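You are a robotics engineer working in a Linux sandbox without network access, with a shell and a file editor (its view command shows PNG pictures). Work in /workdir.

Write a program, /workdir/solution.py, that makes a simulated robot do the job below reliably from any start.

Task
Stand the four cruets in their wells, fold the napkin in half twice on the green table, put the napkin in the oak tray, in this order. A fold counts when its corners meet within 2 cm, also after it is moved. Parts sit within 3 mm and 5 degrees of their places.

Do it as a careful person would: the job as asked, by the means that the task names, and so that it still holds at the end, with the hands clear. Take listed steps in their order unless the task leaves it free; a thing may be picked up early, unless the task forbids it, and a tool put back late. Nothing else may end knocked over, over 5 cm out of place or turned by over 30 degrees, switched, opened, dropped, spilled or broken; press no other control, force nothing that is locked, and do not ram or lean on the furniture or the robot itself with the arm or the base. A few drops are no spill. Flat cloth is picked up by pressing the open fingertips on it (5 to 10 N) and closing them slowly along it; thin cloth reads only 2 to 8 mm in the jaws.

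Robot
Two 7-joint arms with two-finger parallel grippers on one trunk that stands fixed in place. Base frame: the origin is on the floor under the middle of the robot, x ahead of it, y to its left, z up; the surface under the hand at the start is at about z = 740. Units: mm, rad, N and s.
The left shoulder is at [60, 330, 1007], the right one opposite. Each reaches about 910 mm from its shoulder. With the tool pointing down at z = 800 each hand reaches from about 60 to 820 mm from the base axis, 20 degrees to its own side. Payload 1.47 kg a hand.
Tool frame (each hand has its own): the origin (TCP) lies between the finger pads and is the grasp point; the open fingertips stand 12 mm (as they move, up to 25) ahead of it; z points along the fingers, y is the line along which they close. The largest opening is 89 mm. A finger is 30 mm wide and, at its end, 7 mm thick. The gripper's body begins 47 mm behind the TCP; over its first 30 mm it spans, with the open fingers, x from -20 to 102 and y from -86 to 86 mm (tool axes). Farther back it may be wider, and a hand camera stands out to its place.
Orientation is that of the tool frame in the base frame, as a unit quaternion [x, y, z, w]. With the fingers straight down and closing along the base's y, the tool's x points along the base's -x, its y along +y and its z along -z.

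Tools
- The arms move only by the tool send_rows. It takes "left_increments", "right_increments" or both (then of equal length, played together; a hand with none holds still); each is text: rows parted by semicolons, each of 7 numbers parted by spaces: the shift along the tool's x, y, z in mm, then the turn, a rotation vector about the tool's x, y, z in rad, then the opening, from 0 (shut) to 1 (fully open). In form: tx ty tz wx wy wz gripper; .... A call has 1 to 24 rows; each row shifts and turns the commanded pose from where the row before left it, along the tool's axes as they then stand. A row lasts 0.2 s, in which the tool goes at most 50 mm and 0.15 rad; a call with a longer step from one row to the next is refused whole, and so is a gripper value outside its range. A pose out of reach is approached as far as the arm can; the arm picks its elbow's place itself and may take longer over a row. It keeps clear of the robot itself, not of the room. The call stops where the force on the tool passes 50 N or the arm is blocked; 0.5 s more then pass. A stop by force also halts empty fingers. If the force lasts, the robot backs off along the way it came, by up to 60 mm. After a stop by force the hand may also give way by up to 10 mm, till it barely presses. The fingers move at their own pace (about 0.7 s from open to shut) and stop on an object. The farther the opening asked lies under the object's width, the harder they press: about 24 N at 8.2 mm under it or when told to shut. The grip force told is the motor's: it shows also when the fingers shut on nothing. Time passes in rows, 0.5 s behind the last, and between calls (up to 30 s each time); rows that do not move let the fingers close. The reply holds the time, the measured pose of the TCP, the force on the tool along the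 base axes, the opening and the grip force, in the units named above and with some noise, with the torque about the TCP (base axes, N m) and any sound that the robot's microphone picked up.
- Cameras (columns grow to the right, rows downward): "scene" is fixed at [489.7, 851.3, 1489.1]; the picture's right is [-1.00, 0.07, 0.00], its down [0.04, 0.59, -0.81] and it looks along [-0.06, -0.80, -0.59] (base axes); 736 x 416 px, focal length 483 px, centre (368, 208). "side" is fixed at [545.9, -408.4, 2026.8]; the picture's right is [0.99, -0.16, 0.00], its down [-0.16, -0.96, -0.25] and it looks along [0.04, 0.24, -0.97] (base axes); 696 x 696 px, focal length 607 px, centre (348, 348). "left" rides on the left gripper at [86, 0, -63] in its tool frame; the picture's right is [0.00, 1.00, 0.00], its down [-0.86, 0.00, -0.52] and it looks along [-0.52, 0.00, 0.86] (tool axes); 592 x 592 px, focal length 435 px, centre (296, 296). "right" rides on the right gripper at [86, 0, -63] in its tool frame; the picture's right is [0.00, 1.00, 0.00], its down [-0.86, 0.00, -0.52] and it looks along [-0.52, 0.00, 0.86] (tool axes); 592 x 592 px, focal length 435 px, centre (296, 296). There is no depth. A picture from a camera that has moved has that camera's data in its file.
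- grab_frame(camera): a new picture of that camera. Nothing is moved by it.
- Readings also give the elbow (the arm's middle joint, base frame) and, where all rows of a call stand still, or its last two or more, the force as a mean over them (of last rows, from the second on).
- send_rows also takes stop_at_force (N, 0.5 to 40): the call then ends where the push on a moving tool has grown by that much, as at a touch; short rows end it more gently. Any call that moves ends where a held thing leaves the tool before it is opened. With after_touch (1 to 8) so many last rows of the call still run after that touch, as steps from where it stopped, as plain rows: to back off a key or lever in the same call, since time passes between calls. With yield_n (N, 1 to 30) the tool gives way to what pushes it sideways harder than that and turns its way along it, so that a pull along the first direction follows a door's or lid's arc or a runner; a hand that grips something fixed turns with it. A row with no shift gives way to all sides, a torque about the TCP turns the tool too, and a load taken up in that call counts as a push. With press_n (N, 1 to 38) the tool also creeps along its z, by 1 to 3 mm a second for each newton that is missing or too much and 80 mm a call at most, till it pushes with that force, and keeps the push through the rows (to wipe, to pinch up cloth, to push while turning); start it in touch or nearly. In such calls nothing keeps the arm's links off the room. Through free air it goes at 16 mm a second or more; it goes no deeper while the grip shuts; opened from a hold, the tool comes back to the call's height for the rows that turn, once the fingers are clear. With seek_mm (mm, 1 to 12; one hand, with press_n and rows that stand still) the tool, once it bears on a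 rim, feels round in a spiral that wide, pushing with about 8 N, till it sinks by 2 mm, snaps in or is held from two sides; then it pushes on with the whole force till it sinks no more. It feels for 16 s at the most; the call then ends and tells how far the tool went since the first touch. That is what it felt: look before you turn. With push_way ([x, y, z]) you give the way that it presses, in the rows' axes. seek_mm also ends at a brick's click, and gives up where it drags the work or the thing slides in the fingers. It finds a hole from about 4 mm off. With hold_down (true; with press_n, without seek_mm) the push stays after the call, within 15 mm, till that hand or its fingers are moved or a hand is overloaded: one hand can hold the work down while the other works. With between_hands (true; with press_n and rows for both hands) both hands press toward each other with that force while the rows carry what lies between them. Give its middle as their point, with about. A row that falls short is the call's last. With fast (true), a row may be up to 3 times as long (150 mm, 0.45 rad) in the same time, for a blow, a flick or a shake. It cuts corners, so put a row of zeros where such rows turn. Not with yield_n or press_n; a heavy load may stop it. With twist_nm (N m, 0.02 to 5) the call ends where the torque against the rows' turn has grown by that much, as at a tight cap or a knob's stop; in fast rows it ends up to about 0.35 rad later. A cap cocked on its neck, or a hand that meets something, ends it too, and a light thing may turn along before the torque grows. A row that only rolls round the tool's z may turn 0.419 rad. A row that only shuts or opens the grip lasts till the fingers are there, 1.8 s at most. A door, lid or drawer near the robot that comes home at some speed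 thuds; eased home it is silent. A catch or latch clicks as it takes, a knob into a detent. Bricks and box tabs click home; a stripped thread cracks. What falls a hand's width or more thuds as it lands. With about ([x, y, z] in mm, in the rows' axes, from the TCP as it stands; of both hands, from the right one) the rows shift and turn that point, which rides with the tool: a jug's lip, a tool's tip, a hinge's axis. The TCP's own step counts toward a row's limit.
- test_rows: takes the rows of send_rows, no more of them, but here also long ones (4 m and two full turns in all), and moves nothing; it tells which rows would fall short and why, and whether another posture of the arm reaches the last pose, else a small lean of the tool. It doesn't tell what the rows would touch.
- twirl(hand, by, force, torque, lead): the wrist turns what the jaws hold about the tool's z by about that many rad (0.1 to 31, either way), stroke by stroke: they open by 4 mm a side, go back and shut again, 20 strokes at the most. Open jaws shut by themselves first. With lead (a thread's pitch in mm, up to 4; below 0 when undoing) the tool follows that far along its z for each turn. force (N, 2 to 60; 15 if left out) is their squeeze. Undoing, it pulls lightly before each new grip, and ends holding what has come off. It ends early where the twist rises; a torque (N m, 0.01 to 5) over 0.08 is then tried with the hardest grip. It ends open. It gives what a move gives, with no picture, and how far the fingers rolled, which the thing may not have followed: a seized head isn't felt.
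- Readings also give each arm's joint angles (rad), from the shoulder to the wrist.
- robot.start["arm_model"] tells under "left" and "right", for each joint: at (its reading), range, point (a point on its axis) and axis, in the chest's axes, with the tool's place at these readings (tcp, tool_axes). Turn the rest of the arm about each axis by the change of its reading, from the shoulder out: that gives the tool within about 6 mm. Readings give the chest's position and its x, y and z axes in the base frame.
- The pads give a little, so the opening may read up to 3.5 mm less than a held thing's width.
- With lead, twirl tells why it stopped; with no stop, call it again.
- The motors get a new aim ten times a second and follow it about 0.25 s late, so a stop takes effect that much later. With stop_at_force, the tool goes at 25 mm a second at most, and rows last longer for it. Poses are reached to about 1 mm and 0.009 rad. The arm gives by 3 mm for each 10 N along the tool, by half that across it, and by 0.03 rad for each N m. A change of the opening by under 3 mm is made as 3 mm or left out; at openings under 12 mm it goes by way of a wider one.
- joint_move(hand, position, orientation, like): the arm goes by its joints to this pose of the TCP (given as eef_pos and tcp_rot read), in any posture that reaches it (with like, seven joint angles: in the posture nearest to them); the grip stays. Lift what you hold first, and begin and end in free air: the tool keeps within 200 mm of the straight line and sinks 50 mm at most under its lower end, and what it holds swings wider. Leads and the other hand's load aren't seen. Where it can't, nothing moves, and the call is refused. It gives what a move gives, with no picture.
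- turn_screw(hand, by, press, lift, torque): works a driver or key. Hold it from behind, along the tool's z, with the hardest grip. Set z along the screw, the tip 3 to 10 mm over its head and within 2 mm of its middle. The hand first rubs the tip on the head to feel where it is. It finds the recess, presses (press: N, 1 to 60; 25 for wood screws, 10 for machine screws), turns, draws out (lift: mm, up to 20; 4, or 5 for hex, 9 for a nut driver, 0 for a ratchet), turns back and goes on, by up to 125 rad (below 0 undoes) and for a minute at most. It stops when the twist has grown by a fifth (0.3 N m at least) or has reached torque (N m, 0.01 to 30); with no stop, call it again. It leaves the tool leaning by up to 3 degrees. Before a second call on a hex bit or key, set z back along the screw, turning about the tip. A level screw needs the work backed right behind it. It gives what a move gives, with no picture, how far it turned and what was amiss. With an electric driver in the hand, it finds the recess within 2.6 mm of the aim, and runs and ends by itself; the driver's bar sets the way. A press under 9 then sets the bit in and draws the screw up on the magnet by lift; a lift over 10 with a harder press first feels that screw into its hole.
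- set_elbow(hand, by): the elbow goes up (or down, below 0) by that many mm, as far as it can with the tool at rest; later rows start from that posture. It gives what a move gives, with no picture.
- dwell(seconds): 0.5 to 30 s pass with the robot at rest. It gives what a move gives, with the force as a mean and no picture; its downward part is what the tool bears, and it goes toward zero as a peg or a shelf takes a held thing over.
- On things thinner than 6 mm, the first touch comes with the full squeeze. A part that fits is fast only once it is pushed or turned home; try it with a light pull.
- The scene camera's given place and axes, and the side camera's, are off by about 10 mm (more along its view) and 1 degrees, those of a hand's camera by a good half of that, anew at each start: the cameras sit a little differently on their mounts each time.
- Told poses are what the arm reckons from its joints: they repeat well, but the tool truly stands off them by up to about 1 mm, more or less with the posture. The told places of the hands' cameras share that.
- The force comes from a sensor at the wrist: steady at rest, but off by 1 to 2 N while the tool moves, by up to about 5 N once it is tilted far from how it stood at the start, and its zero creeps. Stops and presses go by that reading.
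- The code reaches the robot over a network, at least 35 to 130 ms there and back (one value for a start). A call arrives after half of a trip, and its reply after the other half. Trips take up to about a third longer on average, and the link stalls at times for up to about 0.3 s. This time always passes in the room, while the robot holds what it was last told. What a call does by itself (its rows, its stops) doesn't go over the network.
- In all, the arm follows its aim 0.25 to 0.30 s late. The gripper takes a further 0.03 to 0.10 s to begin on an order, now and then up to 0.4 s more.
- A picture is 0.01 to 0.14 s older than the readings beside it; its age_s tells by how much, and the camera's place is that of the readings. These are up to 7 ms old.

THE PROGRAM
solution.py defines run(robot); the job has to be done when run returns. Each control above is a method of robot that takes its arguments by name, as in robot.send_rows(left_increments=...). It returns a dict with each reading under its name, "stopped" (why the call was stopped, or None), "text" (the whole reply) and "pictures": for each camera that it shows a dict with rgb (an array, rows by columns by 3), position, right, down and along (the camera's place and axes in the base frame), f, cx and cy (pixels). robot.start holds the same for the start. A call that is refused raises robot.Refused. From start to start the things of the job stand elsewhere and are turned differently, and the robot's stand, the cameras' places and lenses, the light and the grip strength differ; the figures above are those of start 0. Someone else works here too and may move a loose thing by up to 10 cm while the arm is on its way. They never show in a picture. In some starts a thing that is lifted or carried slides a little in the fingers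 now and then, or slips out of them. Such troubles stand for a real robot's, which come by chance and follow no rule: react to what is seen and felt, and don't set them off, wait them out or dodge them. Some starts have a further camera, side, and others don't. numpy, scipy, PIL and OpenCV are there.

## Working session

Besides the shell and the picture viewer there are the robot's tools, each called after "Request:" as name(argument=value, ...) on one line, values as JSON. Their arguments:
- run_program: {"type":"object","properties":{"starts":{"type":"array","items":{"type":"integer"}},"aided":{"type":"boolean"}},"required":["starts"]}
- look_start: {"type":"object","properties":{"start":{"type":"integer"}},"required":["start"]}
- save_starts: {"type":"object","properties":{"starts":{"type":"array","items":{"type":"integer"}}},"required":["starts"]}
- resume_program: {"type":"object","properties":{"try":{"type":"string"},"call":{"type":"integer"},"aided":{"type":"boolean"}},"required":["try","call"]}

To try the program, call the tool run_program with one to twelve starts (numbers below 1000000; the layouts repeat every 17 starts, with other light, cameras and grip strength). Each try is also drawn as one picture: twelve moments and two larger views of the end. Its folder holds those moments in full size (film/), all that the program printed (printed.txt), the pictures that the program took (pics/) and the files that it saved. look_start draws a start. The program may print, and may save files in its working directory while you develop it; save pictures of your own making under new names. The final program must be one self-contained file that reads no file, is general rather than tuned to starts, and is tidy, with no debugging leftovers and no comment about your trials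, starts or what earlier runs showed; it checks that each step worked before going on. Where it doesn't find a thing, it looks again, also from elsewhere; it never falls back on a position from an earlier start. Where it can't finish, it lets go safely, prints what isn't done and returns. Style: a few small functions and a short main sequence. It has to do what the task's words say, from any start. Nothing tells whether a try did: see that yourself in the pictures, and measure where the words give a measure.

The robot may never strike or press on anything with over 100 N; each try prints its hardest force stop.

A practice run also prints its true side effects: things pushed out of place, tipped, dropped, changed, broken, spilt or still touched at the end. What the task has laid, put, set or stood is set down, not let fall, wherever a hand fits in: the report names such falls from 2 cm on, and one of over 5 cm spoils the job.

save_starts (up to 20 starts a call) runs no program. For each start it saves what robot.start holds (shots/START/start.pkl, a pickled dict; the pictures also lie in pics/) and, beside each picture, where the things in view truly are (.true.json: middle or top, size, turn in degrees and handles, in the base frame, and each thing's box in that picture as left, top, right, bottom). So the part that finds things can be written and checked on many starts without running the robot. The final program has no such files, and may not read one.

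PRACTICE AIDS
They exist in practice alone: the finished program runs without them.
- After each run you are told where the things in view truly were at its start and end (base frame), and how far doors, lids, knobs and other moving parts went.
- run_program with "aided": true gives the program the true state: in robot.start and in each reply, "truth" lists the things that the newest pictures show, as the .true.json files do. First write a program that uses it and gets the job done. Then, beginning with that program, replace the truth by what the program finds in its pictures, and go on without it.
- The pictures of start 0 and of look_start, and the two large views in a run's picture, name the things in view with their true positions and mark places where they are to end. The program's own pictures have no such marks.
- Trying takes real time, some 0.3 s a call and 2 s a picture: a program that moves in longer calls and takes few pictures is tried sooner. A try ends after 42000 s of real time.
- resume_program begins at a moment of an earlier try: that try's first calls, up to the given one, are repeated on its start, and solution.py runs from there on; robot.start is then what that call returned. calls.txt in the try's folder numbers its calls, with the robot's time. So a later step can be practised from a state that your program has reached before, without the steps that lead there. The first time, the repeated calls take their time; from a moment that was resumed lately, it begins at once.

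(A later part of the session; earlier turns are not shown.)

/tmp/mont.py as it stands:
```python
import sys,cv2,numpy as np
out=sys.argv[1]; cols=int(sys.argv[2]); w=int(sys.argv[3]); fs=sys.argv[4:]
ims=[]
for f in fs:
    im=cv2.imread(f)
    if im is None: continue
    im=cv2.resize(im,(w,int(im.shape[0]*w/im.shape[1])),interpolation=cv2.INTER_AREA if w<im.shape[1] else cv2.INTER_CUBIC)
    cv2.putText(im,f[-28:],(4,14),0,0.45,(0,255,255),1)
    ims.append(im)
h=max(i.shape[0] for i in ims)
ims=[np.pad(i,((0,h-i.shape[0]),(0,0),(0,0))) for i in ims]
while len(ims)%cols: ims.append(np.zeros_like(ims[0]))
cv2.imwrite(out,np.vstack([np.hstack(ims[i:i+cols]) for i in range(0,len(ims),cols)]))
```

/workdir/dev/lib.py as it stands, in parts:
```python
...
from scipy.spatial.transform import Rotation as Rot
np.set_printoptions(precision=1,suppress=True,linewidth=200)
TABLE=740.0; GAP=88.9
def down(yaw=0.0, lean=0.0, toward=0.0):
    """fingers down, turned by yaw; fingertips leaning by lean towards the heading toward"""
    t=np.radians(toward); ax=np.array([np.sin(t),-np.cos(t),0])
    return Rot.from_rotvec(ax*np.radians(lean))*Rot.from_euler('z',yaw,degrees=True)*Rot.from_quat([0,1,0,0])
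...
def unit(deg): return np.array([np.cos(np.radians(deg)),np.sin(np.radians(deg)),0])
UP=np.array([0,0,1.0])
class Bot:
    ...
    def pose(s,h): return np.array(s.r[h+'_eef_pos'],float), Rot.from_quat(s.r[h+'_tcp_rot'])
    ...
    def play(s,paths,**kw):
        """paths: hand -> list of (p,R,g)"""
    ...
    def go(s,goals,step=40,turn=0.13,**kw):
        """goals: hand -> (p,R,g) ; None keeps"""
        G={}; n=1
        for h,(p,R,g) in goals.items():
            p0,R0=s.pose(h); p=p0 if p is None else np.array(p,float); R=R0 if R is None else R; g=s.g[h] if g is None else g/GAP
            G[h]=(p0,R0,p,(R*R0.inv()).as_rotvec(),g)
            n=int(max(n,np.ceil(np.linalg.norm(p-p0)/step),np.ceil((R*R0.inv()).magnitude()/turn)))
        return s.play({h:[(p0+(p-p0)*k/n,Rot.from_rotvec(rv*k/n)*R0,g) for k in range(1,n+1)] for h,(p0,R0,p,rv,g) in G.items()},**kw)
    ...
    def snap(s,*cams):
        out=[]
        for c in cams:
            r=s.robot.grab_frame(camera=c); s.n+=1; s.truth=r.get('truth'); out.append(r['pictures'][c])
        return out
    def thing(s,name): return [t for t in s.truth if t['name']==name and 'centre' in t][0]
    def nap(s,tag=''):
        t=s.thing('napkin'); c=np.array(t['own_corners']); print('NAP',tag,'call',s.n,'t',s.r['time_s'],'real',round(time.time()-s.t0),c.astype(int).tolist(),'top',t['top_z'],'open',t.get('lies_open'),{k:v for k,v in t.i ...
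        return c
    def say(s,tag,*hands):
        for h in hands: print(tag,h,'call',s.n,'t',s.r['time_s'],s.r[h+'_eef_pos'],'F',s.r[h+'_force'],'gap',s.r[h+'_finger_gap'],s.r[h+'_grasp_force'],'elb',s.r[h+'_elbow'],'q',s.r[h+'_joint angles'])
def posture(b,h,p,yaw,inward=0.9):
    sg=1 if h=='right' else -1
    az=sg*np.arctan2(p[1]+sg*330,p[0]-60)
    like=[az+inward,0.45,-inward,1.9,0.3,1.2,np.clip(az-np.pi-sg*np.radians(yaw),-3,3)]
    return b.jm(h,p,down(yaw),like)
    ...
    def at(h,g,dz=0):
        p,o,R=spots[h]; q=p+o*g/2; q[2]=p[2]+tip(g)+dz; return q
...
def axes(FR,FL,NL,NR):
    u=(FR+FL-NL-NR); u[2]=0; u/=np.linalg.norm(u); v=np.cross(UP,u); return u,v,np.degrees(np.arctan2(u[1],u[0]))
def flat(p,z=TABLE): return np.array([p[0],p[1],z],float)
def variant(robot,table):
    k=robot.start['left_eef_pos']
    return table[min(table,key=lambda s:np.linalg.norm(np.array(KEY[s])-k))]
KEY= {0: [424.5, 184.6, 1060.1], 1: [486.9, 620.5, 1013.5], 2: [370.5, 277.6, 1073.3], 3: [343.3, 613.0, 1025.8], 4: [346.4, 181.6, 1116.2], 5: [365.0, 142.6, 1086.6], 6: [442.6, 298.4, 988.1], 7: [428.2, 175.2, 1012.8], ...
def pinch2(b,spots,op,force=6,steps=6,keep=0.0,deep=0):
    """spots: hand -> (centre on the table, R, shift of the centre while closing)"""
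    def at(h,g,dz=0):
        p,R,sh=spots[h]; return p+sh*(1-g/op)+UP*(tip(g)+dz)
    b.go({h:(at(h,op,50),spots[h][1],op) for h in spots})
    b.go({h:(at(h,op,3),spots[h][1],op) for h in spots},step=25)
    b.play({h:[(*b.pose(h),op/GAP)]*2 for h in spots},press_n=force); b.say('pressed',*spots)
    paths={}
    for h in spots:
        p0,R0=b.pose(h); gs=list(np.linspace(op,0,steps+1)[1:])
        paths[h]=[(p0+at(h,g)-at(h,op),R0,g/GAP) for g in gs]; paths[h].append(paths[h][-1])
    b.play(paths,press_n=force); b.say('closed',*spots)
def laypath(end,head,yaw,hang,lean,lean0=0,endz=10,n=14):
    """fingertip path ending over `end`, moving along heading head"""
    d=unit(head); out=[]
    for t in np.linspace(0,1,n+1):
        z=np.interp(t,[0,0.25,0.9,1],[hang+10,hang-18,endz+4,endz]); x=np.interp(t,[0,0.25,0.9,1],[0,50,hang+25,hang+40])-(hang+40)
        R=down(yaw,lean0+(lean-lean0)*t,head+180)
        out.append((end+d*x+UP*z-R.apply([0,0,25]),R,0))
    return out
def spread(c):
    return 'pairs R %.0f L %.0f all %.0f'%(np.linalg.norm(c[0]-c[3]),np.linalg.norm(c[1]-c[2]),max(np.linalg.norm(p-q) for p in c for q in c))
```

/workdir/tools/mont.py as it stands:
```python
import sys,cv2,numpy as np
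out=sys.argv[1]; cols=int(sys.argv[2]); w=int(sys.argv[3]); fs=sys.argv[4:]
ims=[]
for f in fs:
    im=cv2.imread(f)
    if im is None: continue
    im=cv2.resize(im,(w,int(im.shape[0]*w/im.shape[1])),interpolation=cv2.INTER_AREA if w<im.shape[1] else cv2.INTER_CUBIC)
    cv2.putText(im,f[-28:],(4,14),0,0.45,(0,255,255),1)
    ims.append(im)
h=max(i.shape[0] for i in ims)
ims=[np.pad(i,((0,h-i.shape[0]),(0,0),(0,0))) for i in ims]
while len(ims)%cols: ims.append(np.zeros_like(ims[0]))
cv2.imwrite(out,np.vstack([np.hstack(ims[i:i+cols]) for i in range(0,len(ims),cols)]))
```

View /workdir/v/a.png

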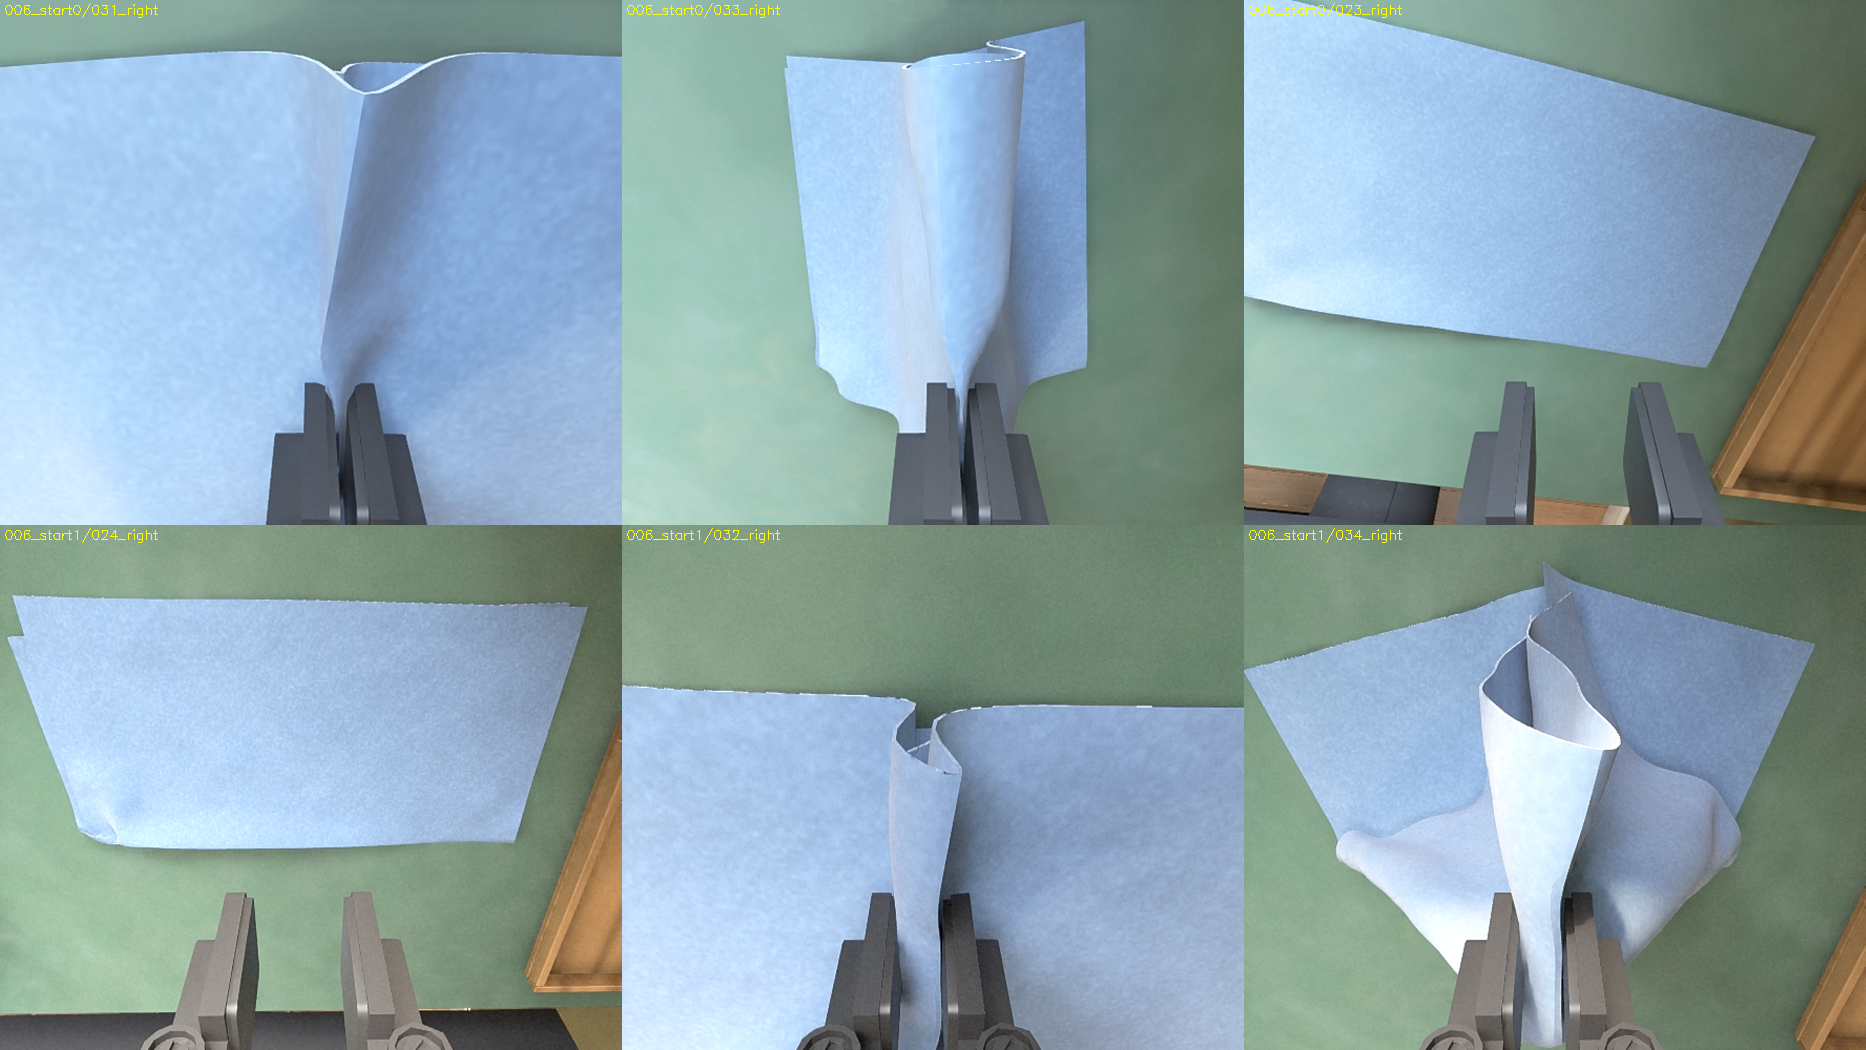

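```bash
cd /workdir; python3 - <<'E'
s=open('dev/lib.py').read()
s=s.replace("paths[h]=[(p0+at(h,g)-at(h,op),R0,g/GAP) for g in gs]; paths[h].append(paths[h][-1])",
"paths[h]=[(p0+at(h,g)-at(h,op)+R0.apply([0.15*(-1)**i,0,0]),R0,g/GAP) for i,g in enumerate(gs+[0])]")
s=s.replace("def pinch2(b,spots,op,force=6,steps=6,","def pinch2(b,spots,op,force=6,steps=10,")
s=s.replace("def variant(robot,table):","def startno():\n    import os\n    return int(os.getcwd().split('start')[-1].split('_')[0])\ndef variant(robot,table):")
s=s.replace("'elb',s.r[h+'_elbow'],'q',s.r[h+'_joint angles'])","'elb',[int(x) for x in s.r[h+'_elbow']],'q',[round(x,1) for x in s.r[h+'_joint angles']])")
s=s.replace("np.set_printoptions(","_out=open('log.txt','w')\n_print=print\ndef print(*a): _print(*a,file=_out,flush=True)\nnp.set_printoptions(",1)
open('dev/lib.py','w').write(s)
E
cat > dev/e4.py <<'E'
def run(robot):
    k=startno()//17
    V=dict(op=[42,48,54,60,70,80][k%6],inset=[12,30][k//6%2],lean=25,lean0=0,op2=[54,60,48,42,66,80][k%6],x2=[85,72][k//6%2],d3=[48,36,60][k%3],out3=[8,8,8,20][k%4])
    print(V)
    b=Bot(robot); FR,FL,NL,NR=b.nap('start'); u,v,a=axes(FR,FL,NL,NR); tray=np.array(b.thing('oak tray')['centre'])
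    posture(b,'right',[480,-200,950],-90); posture(b,'left',[480,200,950],90,0.0)
    Y={'left':90,'right':-90}
    P={'left':flat((FL+NL)/2-v*V['inset']),'right':flat((FR+NR)/2+v*V['inset'])}
    pinch2(b,{h:(P[h],down(a+Y[h]),0*UP) for h in P},V['op'])
    b.snap('left','right'); b.nap('pinched')
    hang=172-V['op']/2; w=np.linalg.norm(P['left']-P['right'])+4
    b.go({h:(b.pose(h)[0]+UP*(hang+20),None,None) for h in P},step=30); b.say('up',*P); b.snap('left'); b.nap('up')
    end=np.array([550,tray[1]+335,TABLE])
    paths={h:laypath(end+unit(Y[h])*w/2,0,Y[h],hang,V['lean'],V['lean0'],n=12) for h in P}
    b.go({h:(paths[h][0][0],paths[h][0][1],None) for h in P},step=30)
    b.play({h:paths[h][1:] for h in P}); b.say('laid',*P)
    b.go({h:(b.pose(h)[0]+UP*6,None,24) for h in P})
    b.go({h:(b.pose(h)[0]+UP*60+unit(0)*35,None,None) for h in P},step=30)
    b.go({'left':([400,420,1000],down(90),None),'right':(end+[-10,0,230],down(-180),None)})
    b.snap('right'); c=b.nap('fold1'); print('RES1',spread(c))
    if max(np.linalg.norm(c[0]-c[3]),np.linalg.norm(c[1]-c[2]))>40: return
    Rr,Ll=(c[0]+c[3])/2,(c[1]+c[2])/2; v=flat(Ll-Rr,0); v/=np.linalg.norm(v); u=np.cross(v,UP); a=np.degrees(np.arctan2(u[1],u[0]))
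    p=flat((Rr+Ll)/2+u*(167-V['x2']))
    h='right'
    pinch2(b,{h:(p+UP*2,down(a-180),0*UP)},V['op2']); b.snap('right'); b.nap('pinched2')
    hang=172-V['op2']/2
    b.go({h:(b.pose(h)[0]+UP*(hang+20),None,None)},step=30); b.say('up',h); b.snap('right'); b.nap('up2')
    end=p+unit(90)*40
    path=laypath(end,90,-180,hang,V['lean'],V['lean0'],14,n=12)
    b.go({h:(path[0][0],path[0][1],None)},step=30)
    b.play({h:path[1:]}); b.say('laid',h); b.snap('right'); b.nap('laid2')
    b.go({h:(b.pose(h)[0]+UP*6,None,28)})
    b.go({h:(b.pose(h)[0]+UP*60+unit(90)*35,None,None)},step=30)
    b.go({h:(end+[20,-60,150],down(-180),GAP)})
    pic=b.snap('right')[0]; c=b.nap('fold2'); print('RES2',spread(c))
    if max(np.linalg.norm(p-q) for p in c for q in c)>40: return
    pts=blue_points(pic,746); mid=c[:,0].mean()+83
    crease=np.percentile(pts[abs(pts[:,0]-mid)<20,1],99.7)+(c[:,1].min()-np.percentile(pts[pts[:,0]<mid-50,1],0.3))
    print('crease',crease,'len',crease-c[:,1].mean())
    op=V['d3']+V['out3']
    pinch2(b,{h:(np.array([mid,crease-V['d3']+op/2,TABLE+4]),down(-180),-unit(90)*op/2)},op); b.snap('right'); b.nap('pinched3')
    hang=168-V['d3']
    b.go({h:(b.pose(h)[0]+UP*(hang+70),None,None)},step=30); b.say('up',h); b.snap('right'); b.nap('up3')
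    end=np.array([tray[0]-36,tray[1]-84+hang,748])
    path=laypath(end,90,-180,hang+10,10,0,8,n=12)
    b.go({h:(path[0][0]+UP*30,path[0][1],None)},step=30)
    b.play({h:path}); b.say('laid',h); b.snap('right'); b.nap('laid3')
    b.go({h:(b.pose(h)[0]+UP*4+unit(90)*14,None,40)},step=5)
    b.go({h:(b.pose(h)[0]+UP*160+unit(90)*10,down(-180),None)},step=30)
    b.snap('right'); c=b.nap('tray'); print('RES3',spread(c))
def blue_points(pic,z):
    im=pic['rgb'].astype(float); m=(im[...,2]>im[...,1]*1.08)&(im[...,2]>im[...,0]*1.25)&(im[...,2]>60)
    n,lab,st,_=cv2.connectedComponentsWithStats(m.astype(np.uint8)); m=lab==1+np.argmax(st[1:,4])
    vv,uu=np.nonzero(m); d=np.outer((uu-pic['cx'])/pic['f'],pic['right'])+np.outer((vv-pic['cy'])/pic['f'],pic['down'])+pic['along']
    return pic['position']+d*((z-pic['position'][2])/d[:,2])[:,None]
E
cat dev/lib.py dev/e4.py > solution.py
```

```text
(no output)
```

Request:
run_program(starts=[0,17,34,51,68,85,102,119,136,153,170,187], aided=true)

```text
start 0: the program ran to its end; ended at 61 s after 30 calls; force stops 0; side effects: none; picture: runs/007_start0/film.png
truly, at the start (base frame, mm): salt shaker middle [670.0, 241.0, 771.0], turned 95.0 degrees; pepper shaker middle [401.0, 217.0, 773.0], turned 11.0 degrees; vinegar cruet middle [487.0, 240.0, 785.0], turned -128.0 degrees; oil cruet middle [587.0, 194.0, 785.0], turned 138.0 degrees; napkin middle [531.0, -85.0, 741.0], its own corners [[723.0, -226.0, 741.0], [671.0, 106.0, 741.0], [339.0, 54.0, 741.0], [387.0, -273.0, 741.0]], 100% lying open; green table top [695.0, -133.0, 740.0], turned 90.0 degrees; oak tray top [474.0, -430.0, 748.0], turned 90.0 degrees; oak tray middle [510.0, -430.0, 752.0], turned -90.0 degrees
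truly, at the end (base frame, mm): salt shaker middle [670.0, 241.0, 771.0], turned 95.0 degrees; pepper shaker middle [401.0, 217.0, 773.0], turned 11.0 degrees; vinegar cruet middle [487.0, 240.0, 785.0], turned -128.0 degrees; oil cruet middle [587.0, 194.0, 785.0], turned 138.0 degrees; napkin middle [490.0, -125.0, 746.0], its own corners [[437.0, -224.0, 753.0], [454.0, -175.0, 740.0], [416.0, -185.0, 741.0], [423.0, -209.0, 748.0]], 27% lying open; green table top [695.0, -133.0, 740.0], turned 90.0 degrees; oak tray top [474.0, -430.0, 748.0], turned 90.0 degrees; oak tray middle [510.0, -430.0, 752.0], turned -90.0 degrees; tray leaflet middle [906.0, -317.0, 873.0], turned -104.0 degrees

start 17: the program ran to its end; ended at 79 s after 43 calls; force stops 0; side effects: none; picture: runs/007_start17/film.png
truly, at the start (base frame, mm): salt shaker middle [670.0, 241.0, 771.0], turned 95.0 degrees; pepper shaker middle [401.0, 217.0, 773.0], turned 11.0 degrees; vinegar cruet middle [487.0, 240.0, 785.0], turned -128.0 degrees; oil cruet middle [587.0, 194.0, 785.0], turned 138.0 degrees; napkin middle [531.0, -85.0, 741.0], its own corners [[723.0, -226.0, 741.0], [671.0, 106.0, 741.0], [339.0, 54.0, 741.0], [387.0, -273.0, 741.0]], 100% lying open; green table top [695.0, -133.0, 740.0], turned 90.0 degrees; oak tray top [474.0, -430.0, 748.0], turned 90.0 degrees; oak tray middle [510.0, -430.0, 752.0], turned -90.0 degrees
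truly, at the end (base frame, mm): salt shaker middle [670.0, 241.0, 771.0], turned 95.0 degrees; pepper shaker middle [401.0, 217.0, 773.0], turned 11.0 degrees; vinegar cruet middle [487.0, 240.0, 785.0], turned -128.0 degrees; oil cruet middle [587.0, 194.0, 785.0], turned 138.0 degrees; napkin middle [458.0, -464.0, 767.0], its own corners [[483.0, -391.0, 749.0], [432.0, -374.0, 749.0], [396.0, -541.0, 748.0], [400.0, -504.0, 782.0]], 17% lying open; green table top [695.0, -133.0, 740.0], turned 90.0 degrees; oak tray top [474.0, -430.0, 748.0], turned 90.0 degrees; oak tray middle [510.0, -430.0, 752.0], turned -90.0 degrees; tray leaflet middle [906.0, -317.0, 873.0], turned -104.0 degrees

start 34: the program ran to its end; ended at 45 s after 30 calls; force stops 0; side effects: none; picture: runs/007_start34/film.png
truly, at the start (base frame, mm): salt shaker middle [670.0, 241.0, 771.0], turned 95.0 degrees; pepper shaker middle [401.0, 217.0, 773.0], turned 11.0 degrees; vinegar cruet middle [487.0, 240.0, 785.0], turned -128.0 degrees; oil cruet middle [587.0, 194.0, 785.0], turned 138.0 degrees; napkin middle [531.0, -85.0, 741.0], its own corners [[723.0, -226.0, 741.0], [671.0, 106.0, 741.0], [339.0, 54.0, 741.0], [387.0, -273.0, 741.0]], 100% lying open; green table top [695.0, -133.0, 740.0], turned 90.0 degrees; oak tray top [474.0, -430.0, 748.0], turned 90.0 degrees; oak tray middle [510.0, -430.0, 752.0], turned -90.0 degrees
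truly, at the end (base frame, mm): salt shaker middle [670.0, 241.0, 771.0], turned 95.0 degrees; pepper shaker middle [401.0, 217.0, 773.0], turned 11.0 degrees; vinegar cruet middle [487.0, 240.0, 785.0], turned -128.0 degrees; oil cruet middle [587.0, 194.0, 785.0], turned 138.0 degrees; napkin middle [496.0, -135.0, 756.0], its own corners [[539.0, -228.0, 741.0], [477.0, -91.0, 741.0], [407.0, -173.0, 741.0], [391.0, -198.0, 741.0]], 27% lying open; green table top [695.0, -133.0, 740.0], turned 90.0 degrees; oak tray top [474.0, -430.0, 748.0], turned 90.0 degrees; oak tray middle [510.0, -430.0, 752.0], turned -90.0 degrees; tray leaflet middle [906.0, -317.0, 873.0], turned -104.0 degrees

start 51: the program crashed; ended at 0 s after 0 calls; force stops 0; side effects: none; picture: runs/007_start51/film.png
truly, at the start (base frame, mm): salt shaker middle [670.0, 241.0, 771.0], turned 95.0 degrees; pepper shaker middle [401.0, 217.0, 773.0], turned 11.0 degrees; vinegar cruet middle [487.0, 240.0, 785.0], turned -128.0 degrees; oil cruet middle [587.0, 194.0, 785.0], turned 138.0 degrees; napkin middle [531.0, -85.0, 741.0], its own corners [[723.0, -226.0, 741.0], [671.0, 106.0, 741.0], [339.0, 54.0, 741.0], [387.0, -273.0, 741.0]], 100% lying open; green table top [695.0, -133.0, 740.0], turned 90.0 degrees; oak tray top [474.0, -430.0, 748.0], turned 90.0 degrees
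truly, at the end (base frame, mm): salt shaker middle [670.0, 241.0, 771.0], turned 95.0 degrees; pepper shaker middle [401.0, 217.0, 773.0], turned 11.0 degrees; vinegar cruet middle [487.0, 240.0, 785.0], turned -128.0 degrees; oil cruet middle [587.0, 194.0, 785.0], turned 138.0 degrees; napkin middle [531.0, -85.0, 741.0], its own corners [[723.0, -226.0, 741.0], [671.0, 106.0, 741.0], [339.0, 54.0, 741.0], [387.0, -273.0, 741.0]], 100% lying open; green table top [695.0, -133.0, 740.0], turned 90.0 degrees; oak tray top [474.0, -430.0, 748.0], turned 90.0 degrees
Traceback (most recent call last):
  File "solution.py", line 117, in run
    b=Bot(robot); FR,FL,NL,NR=b.nap('start'); u,v,a=axes(FR,FL,NL,NR); tray=np.array(b.thing('oak tray')['centre'])
                                                                                     ~~~~~~~^^^^^^^^^^^^
  File "solution.py", line 57, in thing
    def thing(s,name): return [t for t in s.truth if t['name']==name and 'centre' in t][0]
                              ~~~~~~~~~~~~~~~~~~~~~~~~~~~~~~~~~~~~~~~~~~~~~~~~~~~~~~~~~^^^
IndexError: list index out of range

start 68: the program ran to its end; ended at 54 s after 30 calls; force stops 0; side effects: none; picture: runs/007_start68/film.png
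truly, at the start (base frame, mm): salt shaker middle [671.0, 241.0, 771.0], turned 95.0 degrees; pepper shaker middle [401.0, 217.0, 773.0], turned 11.0 degrees; vinegar cruet middle [487.0, 240.0, 785.0], turned -128.0 degrees; oil cruet middle [587.0, 193.0, 785.0], turned 138.0 degrees; napkin middle [531.0, -85.0, 741.0], its own corners [[723.0, -226.0, 741.0], [671.0, 106.0, 741.0], [339.0, 54.0, 741.0], [387.0, -273.0, 741.0]], 100% lying open; green table top [695.0, -133.0, 740.0], turned 90.0 degrees; oak tray top [474.0, -430.0, 748.0], turned 90.0 degrees; oak tray middle [510.0, -430.0, 752.0], turned -90.0 degrees; tray leaflet middle [906.0, -318.0, 873.0], turned -104.0 degrees
truly, at the end (base frame, mm): salt shaker middle [671.0, 241.0, 771.0], turned 95.0 degrees; pepper shaker middle [401.0, 217.0, 773.0], turned 11.0 degrees; vinegar cruet middle [487.0, 240.0, 785.0], turned -128.0 degrees; oil cruet middle [587.0, 193.0, 785.0], turned 138.0 degrees; napkin middle [499.0, -112.0, 751.0], its own corners [[420.0, -198.0, 741.0], [459.0, -163.0, 741.0], [435.0, -156.0, 741.0], [418.0, -197.0, 741.0]], 23% lying open; green table top [695.0, -133.0, 740.0], turned 90.0 degrees; oak tray top [474.0, -430.0, 748.0], turned 90.0 degrees; oak tray middle [510.0, -430.0, 752.0], turned -90.0 degrees; tray leaflet middle [906.0, -318.0, 873.0], turned -104.0 degrees

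start 85: the program crashed; ended at 0 s after 0 calls; force stops 0; side effects: none; picture: runs/007_start85/film.png
truly, at the start (base frame, mm): salt shaker middle [670.0, 241.0, 771.0], turned 95.0 degrees; pepper shaker middle [401.0, 217.0, 773.0], turned 11.0 degrees; vinegar cruet middle [487.0, 240.0, 785.0], turned -128.0 degrees; oil cruet middle [587.0, 194.0, 785.0], turned 138.0 degrees; napkin middle [531.0, -85.0, 741.0], its own corners [[723.0, -226.0, 741.0], [671.0, 106.0, 741.0], [339.0, 54.0, 741.0], [387.0, -273.0, 741.0]], 100% lying open; green table top [695.0, -133.0, 740.0], turned 90.0 degrees; oak tray top [474.0, -430.0, 748.0], turned 90.0 degrees
truly, at the end (base frame, mm): salt shaker middle [670.0, 241.0, 771.0], turned 95.0 degrees; pepper shaker middle [401.0, 217.0, 773.0], turned 11.0 degrees; vinegar cruet middle [487.0, 240.0, 785.0], turned -128.0 degrees; oil cruet middle [587.0, 194.0, 785.0], turned 138.0 degrees; napkin middle [531.0, -85.0, 741.0], its own corners [[723.0, -226.0, 741.0], [671.0, 106.0, 741.0], [339.0, 54.0, 741.0], [387.0, -273.0, 741.0]], 100% lying open; green table top [695.0, -133.0, 740.0], turned 90.0 degrees; oak tray top [474.0, -430.0, 748.0], turned 90.0 degrees
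Traceback (most recent call last):
  File "solution.py", line 117, in run
    b=Bot(robot); FR,FL,NL,NR=b.nap('start'); u,v,a=axes(FR,FL,NL,NR); tray=np.array(b.thing('oak tray')['centre'])
                                                                                     ~~~~~~~^^^^^^^^^^^^
  File "solution.py", line 57, in thing
    def thing(s,name): return [t for t in s.truth if t['name']==name and 'centre' in t][0]
                              ~~~~~~~~~~~~~~~~~~~~~~~~~~~~~~~~~~~~~~~~~~~~~~~~~~~~~~~~~^^^
IndexError: list index out of range

start 102: the program crashed; ended at 0 s after 0 calls; force stops 0; side effects: none; picture: runs/007_start102/film.png
truly, at the start (base frame, mm): salt shaker middle [670.0, 241.0, 771.0], turned 95.0 degrees; pepper shaker middle [401.0, 217.0, 773.0], turned 11.0 degrees; vinegar cruet middle [487.0, 240.0, 785.0], turned -128.0 degrees; oil cruet middle [587.0, 194.0, 785.0], turned 138.0 degrees; napkin middle [531.0, -85.0, 741.0], its own corners [[723.0, -226.0, 741.0], [671.0, 106.0, 741.0], [339.0, 54.0, 741.0], [387.0, -273.0, 741.0]], 100% lying open; green table top [695.0, -133.0, 740.0], turned 90.0 degrees; oak tray top [474.0, -430.0, 748.0], turned 90.0 degrees
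truly, at the end (base frame, mm): salt shaker middle [670.0, 241.0, 771.0], turned 95.0 degrees; pepper shaker middle [401.0, 217.0, 773.0], turned 11.0 degrees; vinegar cruet middle [487.0, 240.0, 785.0], turned -128.0 degrees; oil cruet middle [587.0, 194.0, 785.0], turned 138.0 degrees; napkin middle [531.0, -85.0, 741.0], its own corners [[723.0, -226.0, 741.0], [671.0, 106.0, 741.0], [339.0, 54.0, 741.0], [387.0, -273.0, 741.0]], 100% lying open; green table top [695.0, -133.0, 740.0], turned 90.0 degrees; oak tray top [474.0, -430.0, 748.0], turned 90.0 degrees
Traceback (most recent call last):
  File "solution.py", line 117, in run
    b=Bot(robot); FR,FL,NL,NR=b.nap('start'); u,v,a=axes(FR,FL,NL,NR); tray=np.array(b.thing('oak tray')['centre'])
                                                                                     ~~~~~~~^^^^^^^^^^^^
  File "solution.py", line 57, in thing
    def thing(s,name): return [t for t in s.truth if t['name']==name and 'centre' in t][0]
                              ~~~~~~~~~~~~~~~~~~~~~~~~~~~~~~~~~~~~~~~~~~~~~~~~~~~~~~~~~^^^
IndexError: list index out of range

start 119: the program ran to its end; ended at 80 s after 43 calls; force stops 0; side effects: none; picture: runs/007_start119/film.png
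truly, at the start (base frame, mm): salt shaker middle [670.0, 241.0, 771.0], turned 95.0 degrees; pepper shaker middle [401.0, 217.0, 773.0], turned 11.0 degrees; vinegar cruet middle [487.0, 240.0, 785.0], turned -128.0 degrees; oil cruet middle [587.0, 194.0, 785.0], turned 138.0 degrees; napkin middle [531.0, -85.0, 741.0], its own corners [[723.0, -226.0, 741.0], [671.0, 106.0, 741.0], [339.0, 54.0, 741.0], [387.0, -273.0, 741.0]], 100% lying open; green table top [695.0, -133.0, 740.0], turned 90.0 degrees; oak tray top [474.0, -430.0, 748.0], turned 90.0 degrees; oak tray middle [510.0, -430.0, 752.0], turned -90.0 degrees; tray leaflet middle [906.0, -317.0, 873.0], turned -104.0 degrees
truly, at the end (base frame, mm): salt shaker middle [670.0, 241.0, 771.0], turned 95.0 degrees; pepper shaker middle [401.0, 217.0, 773.0], turned 11.0 degrees; vinegar cruet middle [487.0, 240.0, 785.0], turned -128.0 degrees; oil cruet middle [587.0, 194.0, 785.0], turned 138.0 degrees; napkin middle [460.0, -424.0, 753.0], its own corners [[387.0, -510.0, 750.0], [384.0, -508.0, 750.0], [384.0, -508.0, 749.0], [400.0, -501.0, 752.0]], 23% lying open; green table top [695.0, -133.0, 740.0], turned 90.0 degrees; oak tray top [474.0, -430.0, 748.0], turned 90.0 degrees; oak tray middle [510.0, -430.0, 752.0], turned -90.0 degrees; tray leaflet middle [906.0, -317.0, 873.0], turned -104.0 degrees

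start 136: the program ran to its end; ended at 55 s after 30 calls; force stops 0; side effects: none; picture: runs/007_start136/film.png
truly, at the start (base frame, mm): salt shaker middle [670.0, 241.0, 771.0], turned 95.0 degrees; pepper shaker middle [401.0, 217.0, 773.0], turned 11.0 degrees; vinegar cruet middle [487.0, 240.0, 785.0], turned -128.0 degrees; oil cruet middle [587.0, 194.0, 785.0], turned 138.0 degrees; napkin middle [531.0, -85.0, 741.0], its own corners [[723.0, -226.0, 741.0], [671.0, 106.0, 741.0], [339.0, 54.0, 741.0], [387.0, -273.0, 741.0]], 100% lying open; green table top [695.0, -133.0, 740.0], turned 90.0 degrees; oak tray top [474.0, -430.0, 748.0], turned 90.0 degrees; oak tray middle [510.0, -430.0, 752.0], turned -90.0 degrees; tray leaflet middle [906.0, -317.0, 873.0], turned -104.0 degrees
truly, at the end (base frame, mm): salt shaker middle [670.0, 241.0, 771.0], turned 95.0 degrees; pepper shaker middle [401.0, 217.0, 773.0], turned 11.0 degrees; vinegar cruet middle [487.0, 240.0, 785.0], turned -128.0 degrees; oil cruet middle [587.0, 194.0, 785.0], turned 138.0 degrees; napkin middle [514.0, -131.0, 750.0], its own corners [[512.0, -223.0, 746.0], [471.0, -159.0, 741.0], [438.0, -157.0, 741.0], [484.0, -227.0, 748.0]], 24% lying open; green table top [695.0, -133.0, 740.0], turned 90.0 degrees; oak tray top [474.0, -430.0, 748.0], turned 90.0 degrees; oak tray middle [510.0, -430.0, 752.0], turned -90.0 degrees; tray leaflet middle [906.0, -317.0, 873.0], turned -104.0 degrees

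start 153: the program ran to its end; ended at 51 s after 30 calls; force stops 0; side effects: none; picture: runs/007_start153/film.png
truly, at the start (base frame, mm): salt shaker middle [670.0, 241.0, 771.0], turned 95.0 degrees; pepper shaker middle [401.0, 217.0, 773.0], turned 11.0 degrees; vinegar cruet middle [487.0, 240.0, 785.0], turned -128.0 degrees; oil cruet middle [587.0, 194.0, 785.0], turned 138.0 degrees; napkin middle [531.0, -85.0, 741.0], its own corners [[723.0, -226.0, 741.0], [671.0, 106.0, 741.0], [339.0, 54.0, 741.0], [387.0, -273.0, 741.0]], 100% lying open; green table top [695.0, -133.0, 740.0], turned 90.0 degrees; oak tray top [474.0, -430.0, 748.0], turned 90.0 degrees; oak tray middle [510.0, -430.0, 752.0], turned -90.0 degrees
truly, at the end (base frame, mm): salt shaker middle [670.0, 241.0, 771.0], turned 95.0 degrees; pepper shaker middle [401.0, 217.0, 773.0], turned 11.0 degrees; vinegar cruet middle [487.0, 240.0, 785.0], turned -128.0 degrees; oil cruet middle [587.0, 194.0, 785.0], turned 138.0 degrees; napkin middle [509.0, -124.0, 750.0], its own corners [[479.0, -222.0, 741.0], [486.0, -145.0, 741.0], [455.0, -151.0, 741.0], [455.0, -216.0, 750.0]], 26% lying open; green table top [695.0, -133.0, 740.0], turned 90.0 degrees; oak tray top [474.0, -430.0, 748.0], turned 90.0 degrees; oak tray middle [510.0, -430.0, 752.0], turned -90.0 degrees; tray leaflet middle [906.0, -317.0, 873.0], turned -104.0 degrees

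start 170: the program ran to its end; ended at 52 s after 30 calls; force stops 0; side effects: none; picture: runs/007_start170/film.png
truly, at the start (base frame, mm): salt shaker middle [670.0, 241.0, 771.0], turned 95.0 degrees; pepper shaker middle [401.0, 217.0, 773.0], turned 11.0 degrees; vinegar cruet middle [487.0, 240.0, 785.0], turned -128.0 degrees; oil cruet middle [587.0, 194.0, 785.0], turned 138.0 degrees; napkin middle [531.0, -85.0, 741.0], its own corners [[723.0, -226.0, 741.0], [671.0, 106.0, 741.0], [339.0, 54.0, 741.0], [387.0, -273.0, 741.0]], 100% lying open; green table top [695.0, -133.0, 740.0], turned 90.0 degrees; oak tray top [474.0, -430.0, 748.0], turned 90.0 degrees; oak tray middle [510.0, -430.0, 752.0], turned -90.0 degrees
truly, at the end (base frame, mm): salt shaker middle [670.0, 241.0, 771.0], turned 95.0 degrees; pepper shaker middle [401.0, 217.0, 773.0], turned 11.0 degrees; vinegar cruet middle [487.0, 240.0, 785.0], turned -128.0 degrees; oil cruet middle [587.0, 194.0, 785.0], turned 138.0 degrees; napkin middle [507.0, -142.0, 755.0], its own corners [[466.0, -254.0, 741.0], [523.0, -85.0, 741.0], [460.0, -165.0, 741.0], [425.0, -202.0, 743.0]], 24% lying open; green table top [695.0, -133.0, 740.0], turned 90.0 degrees; oak tray top [474.0, -430.0, 748.0], turned 90.0 degrees; oak tray middle [510.0, -430.0, 752.0], turned -90.0 degrees; tray leaflet middle [906.0, -317.0, 873.0], turned -104.0 degrees

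start 187: the program ran to its end; ended at 77 s after 43 calls; force stops 0; side effects: none; picture: runs/007_start187/film.png
truly, at the start (base frame, mm): salt shaker middle [670.0, 241.0, 771.0], turned 95.0 degrees; pepper shaker middle [401.0, 217.0, 773.0], turned 11.0 degrees; vinegar cruet middle [487.0, 240.0, 785.0], turned -128.0 degrees; oil cruet middle [587.0, 194.0, 785.0], turned 138.0 degrees; napkin middle [531.0, -85.0, 741.0], its own corners [[723.0, -226.0, 741.0], [671.0, 106.0, 741.0], [339.0, 54.0, 741.0], [387.0, -273.0, 741.0]], 100% lying open; green table top [695.0, -133.0, 740.0], turned 90.0 degrees; oak tray top [474.0, -430.0, 748.0], turned 90.0 degrees; oak tray middle [510.0, -430.0, 752.0], turned -90.0 degrees; tray leaflet middle [906.0, -317.0, 873.0], turned -104.0 degrees
truly, at the end (base frame, mm): salt shaker middle [670.0, 241.0, 771.0], turned 95.0 degrees; pepper shaker middle [401.0, 217.0, 773.0], turned 11.0 degrees; vinegar cruet middle [487.0, 240.0, 785.0], turned -128.0 degrees; oil cruet middle [587.0, 194.0, 785.0], turned 138.0 degrees; napkin middle [466.0, -469.0, 759.0], its own corners [[415.0, -480.0, 749.0], [397.0, -515.0, 749.0], [389.0, -511.0, 749.0], [389.0, -536.0, 749.0]], 21% lying open; green table top [695.0, -133.0, 740.0], turned 90.0 degrees; oak tray top [474.0, -430.0, 748.0], turned 90.0 degrees; oak tray middle [510.0, -430.0, 752.0], turned -90.0 degrees; tray leaflet middle [906.0, -317.0, 873.0], turned -104.0 degrees
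```

```bash
cd /workdir; for s in 0 17 34 68 119 136 153 170 187; do echo == $s; grep -e "^{" -e RES -e 'NAP up' -e '#' -e crease runs/007_start$s/log.txt | sed 's/call.*real//' | cut -c1-150;  grep -e ^up runs/007_start$s/log.txt | sed 's/.*gap/gap/;s/elb.*//' | tr '\n' ' '; echo; done
```

```text
== 0
{'op': 42, 'inset': 12, 'lean': 25, 'lean0': 0, 'op2': 54, 'x2': 85, 'd3': 48, 'out3': 8}
NAP up  246 [[573, -252, 758], [522, 79, 757], [499, 77, 756], [565, -251, 758]] top 926.0 open 0.1 {}
RES1 pairs R 1 L 3 all 339
NAP up2  437 [[436, -126, 741], [452, -67, 741], [420, -76, 741], [425, -103, 741]] top 927.0 open 0.08 {}
RES2 pairs R 21 L 39 all 53
gap 2.2 24.0  gap 2.2 23.8  gap 2.5 23.8  
== 17
{'op': 48, 'inset': 12, 'lean': 25, 'lean0': 0, 'op2': 60, 'x2': 85, 'd3': 36, 'out3': 8}
NAP up  254 [[567, -254, 753], [519, 80, 754], [498, 77, 753], [557, -253, 753]] top 922.0 open 0.1 {}
RES1 pairs R 1 L 3 all 338
NAP up2  427 [[419, -94, 741], [423, -90, 741], [424, -78, 762], [417, -92, 745]] top 921.0 open 0.09 {}
RES2 pairs R 1 L 32 all 37
crease -70.25184634290628 len 130.99815365709372
NAP up3  556 [[433, -198, 741], [469, -169, 741], [386, -91, 770], [433, -129, 825]] top 960.0 open 0.13 {}
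RES3 pairs R 144 L 171 all 173
gap 2.0 28.4  gap 2.0 28.0  gap 2.8 27.5  gap 2.0 4.0  
== 34
{'op': 54, 'inset': 12, 'lean': 25, 'lean0': 0, 'op2': 48, 'x2': 85, 'd3': 60, 'out3': 8}
NAP up  131 [[563, -254, 751], [502, 76, 750], [494, 77, 750], [546, -255, 752]] top 919.0 open 0.1 {}
RES1 pairs R 34 L 2 all 338
NAP up2  339 [[510, -170, 741], [471, -23, 741], [410, -59, 752], [417, -108, 750]] top 924.0 open 0.16 {}
RES2 pairs R 151 L 108 all 151
gap 2.1 27.8  gap 2.1 27.8  gap 2.1 28.3  
== 68
{'op': 70, 'inset': 12, 'lean': 25, 'lean0': 0, 'op2': 66, 'x2': 85, 'd3': 36, 'out3': 8}
NAP up  229 [[556, -256, 761], [523, 79, 761], [491, 74, 759], [544, -255, 761]] top 911.0 open 0.13 {}
RES1 pairs R 2 L 5 all 339
NAP up2  413 [[422, -116, 757], [463, -68, 741], [461, -93, 764], [419, -117, 762]] top 927.0 open 0.1 {}
RES2 pairs R 2 L 25 all 53
gap 2.7 24.3  gap 2.7 21.8  gap 4.1 6.7  
== 119
{'op': 48, 'inset': 30, 'lean': 25, 'lean0': 0, 'op2': 60, 'x2': 72, 'd3': 36, 'out3': 20}
NAP up  288 [[567, -254, 753], [514, 79, 753], [494, 78, 754], [551, -253, 753]] top 922.0 open 0.08 {}
RES1 pairs R 2 L 3 all 339
NAP up2  426 [[414, -97, 741], [414, -86, 741], [409, -67, 748], [426, -118, 753]] top 920.0 open 0.07 {}
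RES2 pairs R 11 L 11 all 13
crease -55.326518669019705 len 155.42348133098028
NAP up3  558 [[414, -99, 816], [410, -98, 816], [413, -93, 813], [426, -103, 826]] top 967.0 open 0.07 {}
RES3 pairs R 16 L 1 all 18
gap 2.1 26.9  gap 2.1 27.6  gap 2.9 27.9  gap 7.3 5.1  
== 136
{'op': 54, 'inset': 30, 'lean': 25, 'lean0': 0, 'op2': 48, 'x2': 72, 'd3': 60, 'out3': 8}
NAP up  218 [[560, -254, 750], [502, 75, 750], [497, 79, 750], [549, -253, 751]] top 919.0 open 0.09 {}
RES1 pairs R 2 L 3 all 339
NAP up2  433 [[496, -145, 741], [482, -56, 741], [467, -49, 741], [476, -139, 741]] top 940.0 open 0.11 {}
RES2 pairs R 28 L 33 all 99
gap 2.2 27.5  gap 2.2 28.1  gap 3.2 6.0  
== 153
{'op': 60, 'inset': 30, 'lean': 25, 'lean0': 0, 'op2': 42, 'x2': 72, 'd3': 48, 'out3': 8}
NAP up  181 [[557, -247, 748], [506, 83, 748], [485, 81, 748], [541, -249, 753]] top 916.0 open 0.09 {}
RES1 pairs R 31 L 6 all 335
NAP up2  412 [[504, -132, 741], [481, -28, 741], [457, -33, 741], [474, -147, 741]] top 933.0 open 0.12 {}
RES2 pairs R 26 L 32 all 78
gap 2.0 22.2  gap 2.0 23.3  gap 2.9 5.3  
== 170
{'op': 70, 'inset': 30, 'lean': 25, 'lean0': 0, 'op2': 66, 'x2': 72, 'd3': 36, 'out3': 8}
NAP up  222 [[557, -254, 760], [508, 79, 759], [498, 80, 759], [554, -251, 760]] top 911.0 open 0.1 {}
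RES1 pairs R 4 L 2 all 341
NAP up2  372 [[459, -182, 741], [484, -17, 741], [452, -69, 741], [447, -118, 748]] top 915.0 open 0.18 {}
RES2 pairs R 66 L 102 all 178
gap 2.8 28.5  gap 2.4 27.9  gap 12.8 26.1  
== 187
{'op': 80, 'inset': 30, 'lean': 25, 'lean0': 0, 'op2': 80, 'x2': 72, 'd3': 60, 'out3': 20}
NAP up  156 [[565, -253, 754], [510, 75, 753], [493, 78, 754], [561, -251, 755]] top 906.0 open 0.1 {}
RES1 pairs R 4 L 3 all 340
NAP up2  396 [[442, -132, 741], [429, -83, 760], [434, -80, 754], [432, -130, 753]] top 926.0 open 0.09 {}
RES2 pairs R 27 L 8 all 27
crease -7.420907151994003 len 170.07909284800598
NAP up3  534 [[445, -108, 741], [436, -72, 760], [443, -64, 756], [432, -85, 759]] top 933.0 open 0.1 {}
RES3 pairs R 62 L 9 all 62
gap 2.7 27.4  gap 2.4 27.9  gap 2.7 12.5  gap 2.1 21.4  
```

```bash
cd /workdir; ls -la --time-style=full-iso runs/007_start*/log.txt | awk '{print $7,$9}' | tr '\n' ' '; python3 tools/mont.py v/a.png 6 330 $(for s in 0 17 34 68 119 136 153 170 187; do ls runs/007_start$s/pics/*_right.png | sed -n '3p;5p;7p'; done; ls runs/007_start119/pics/*_right.png | sed -n '8p;9p;11p')
```

```text
15:01:09.209069648 runs/007_start0/log.txt 14:52:57.357051671 runs/007_start102/log.txt 15:04:15.077076441 runs/007_start119/log.txt 15:00:17.349067753 runs/007_start136/log.txt 14:59:55.989066972 runs/007_start153/log.txt 15:03:04.269073854 runs/007_start17/log.txt 14:59:55.529066955 runs/007_start170/log.txt 15:03:28.809074750 runs/007_start187/log.txt 14:59:19.857065651 runs/007_start34/log.txt 14:52:07.469049848 runs/007_start51/log.txt 15:00:18.613067799 runs/007_start68/log.txt 14:52:07.245049840 runs/007_start85/log.txt 
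```

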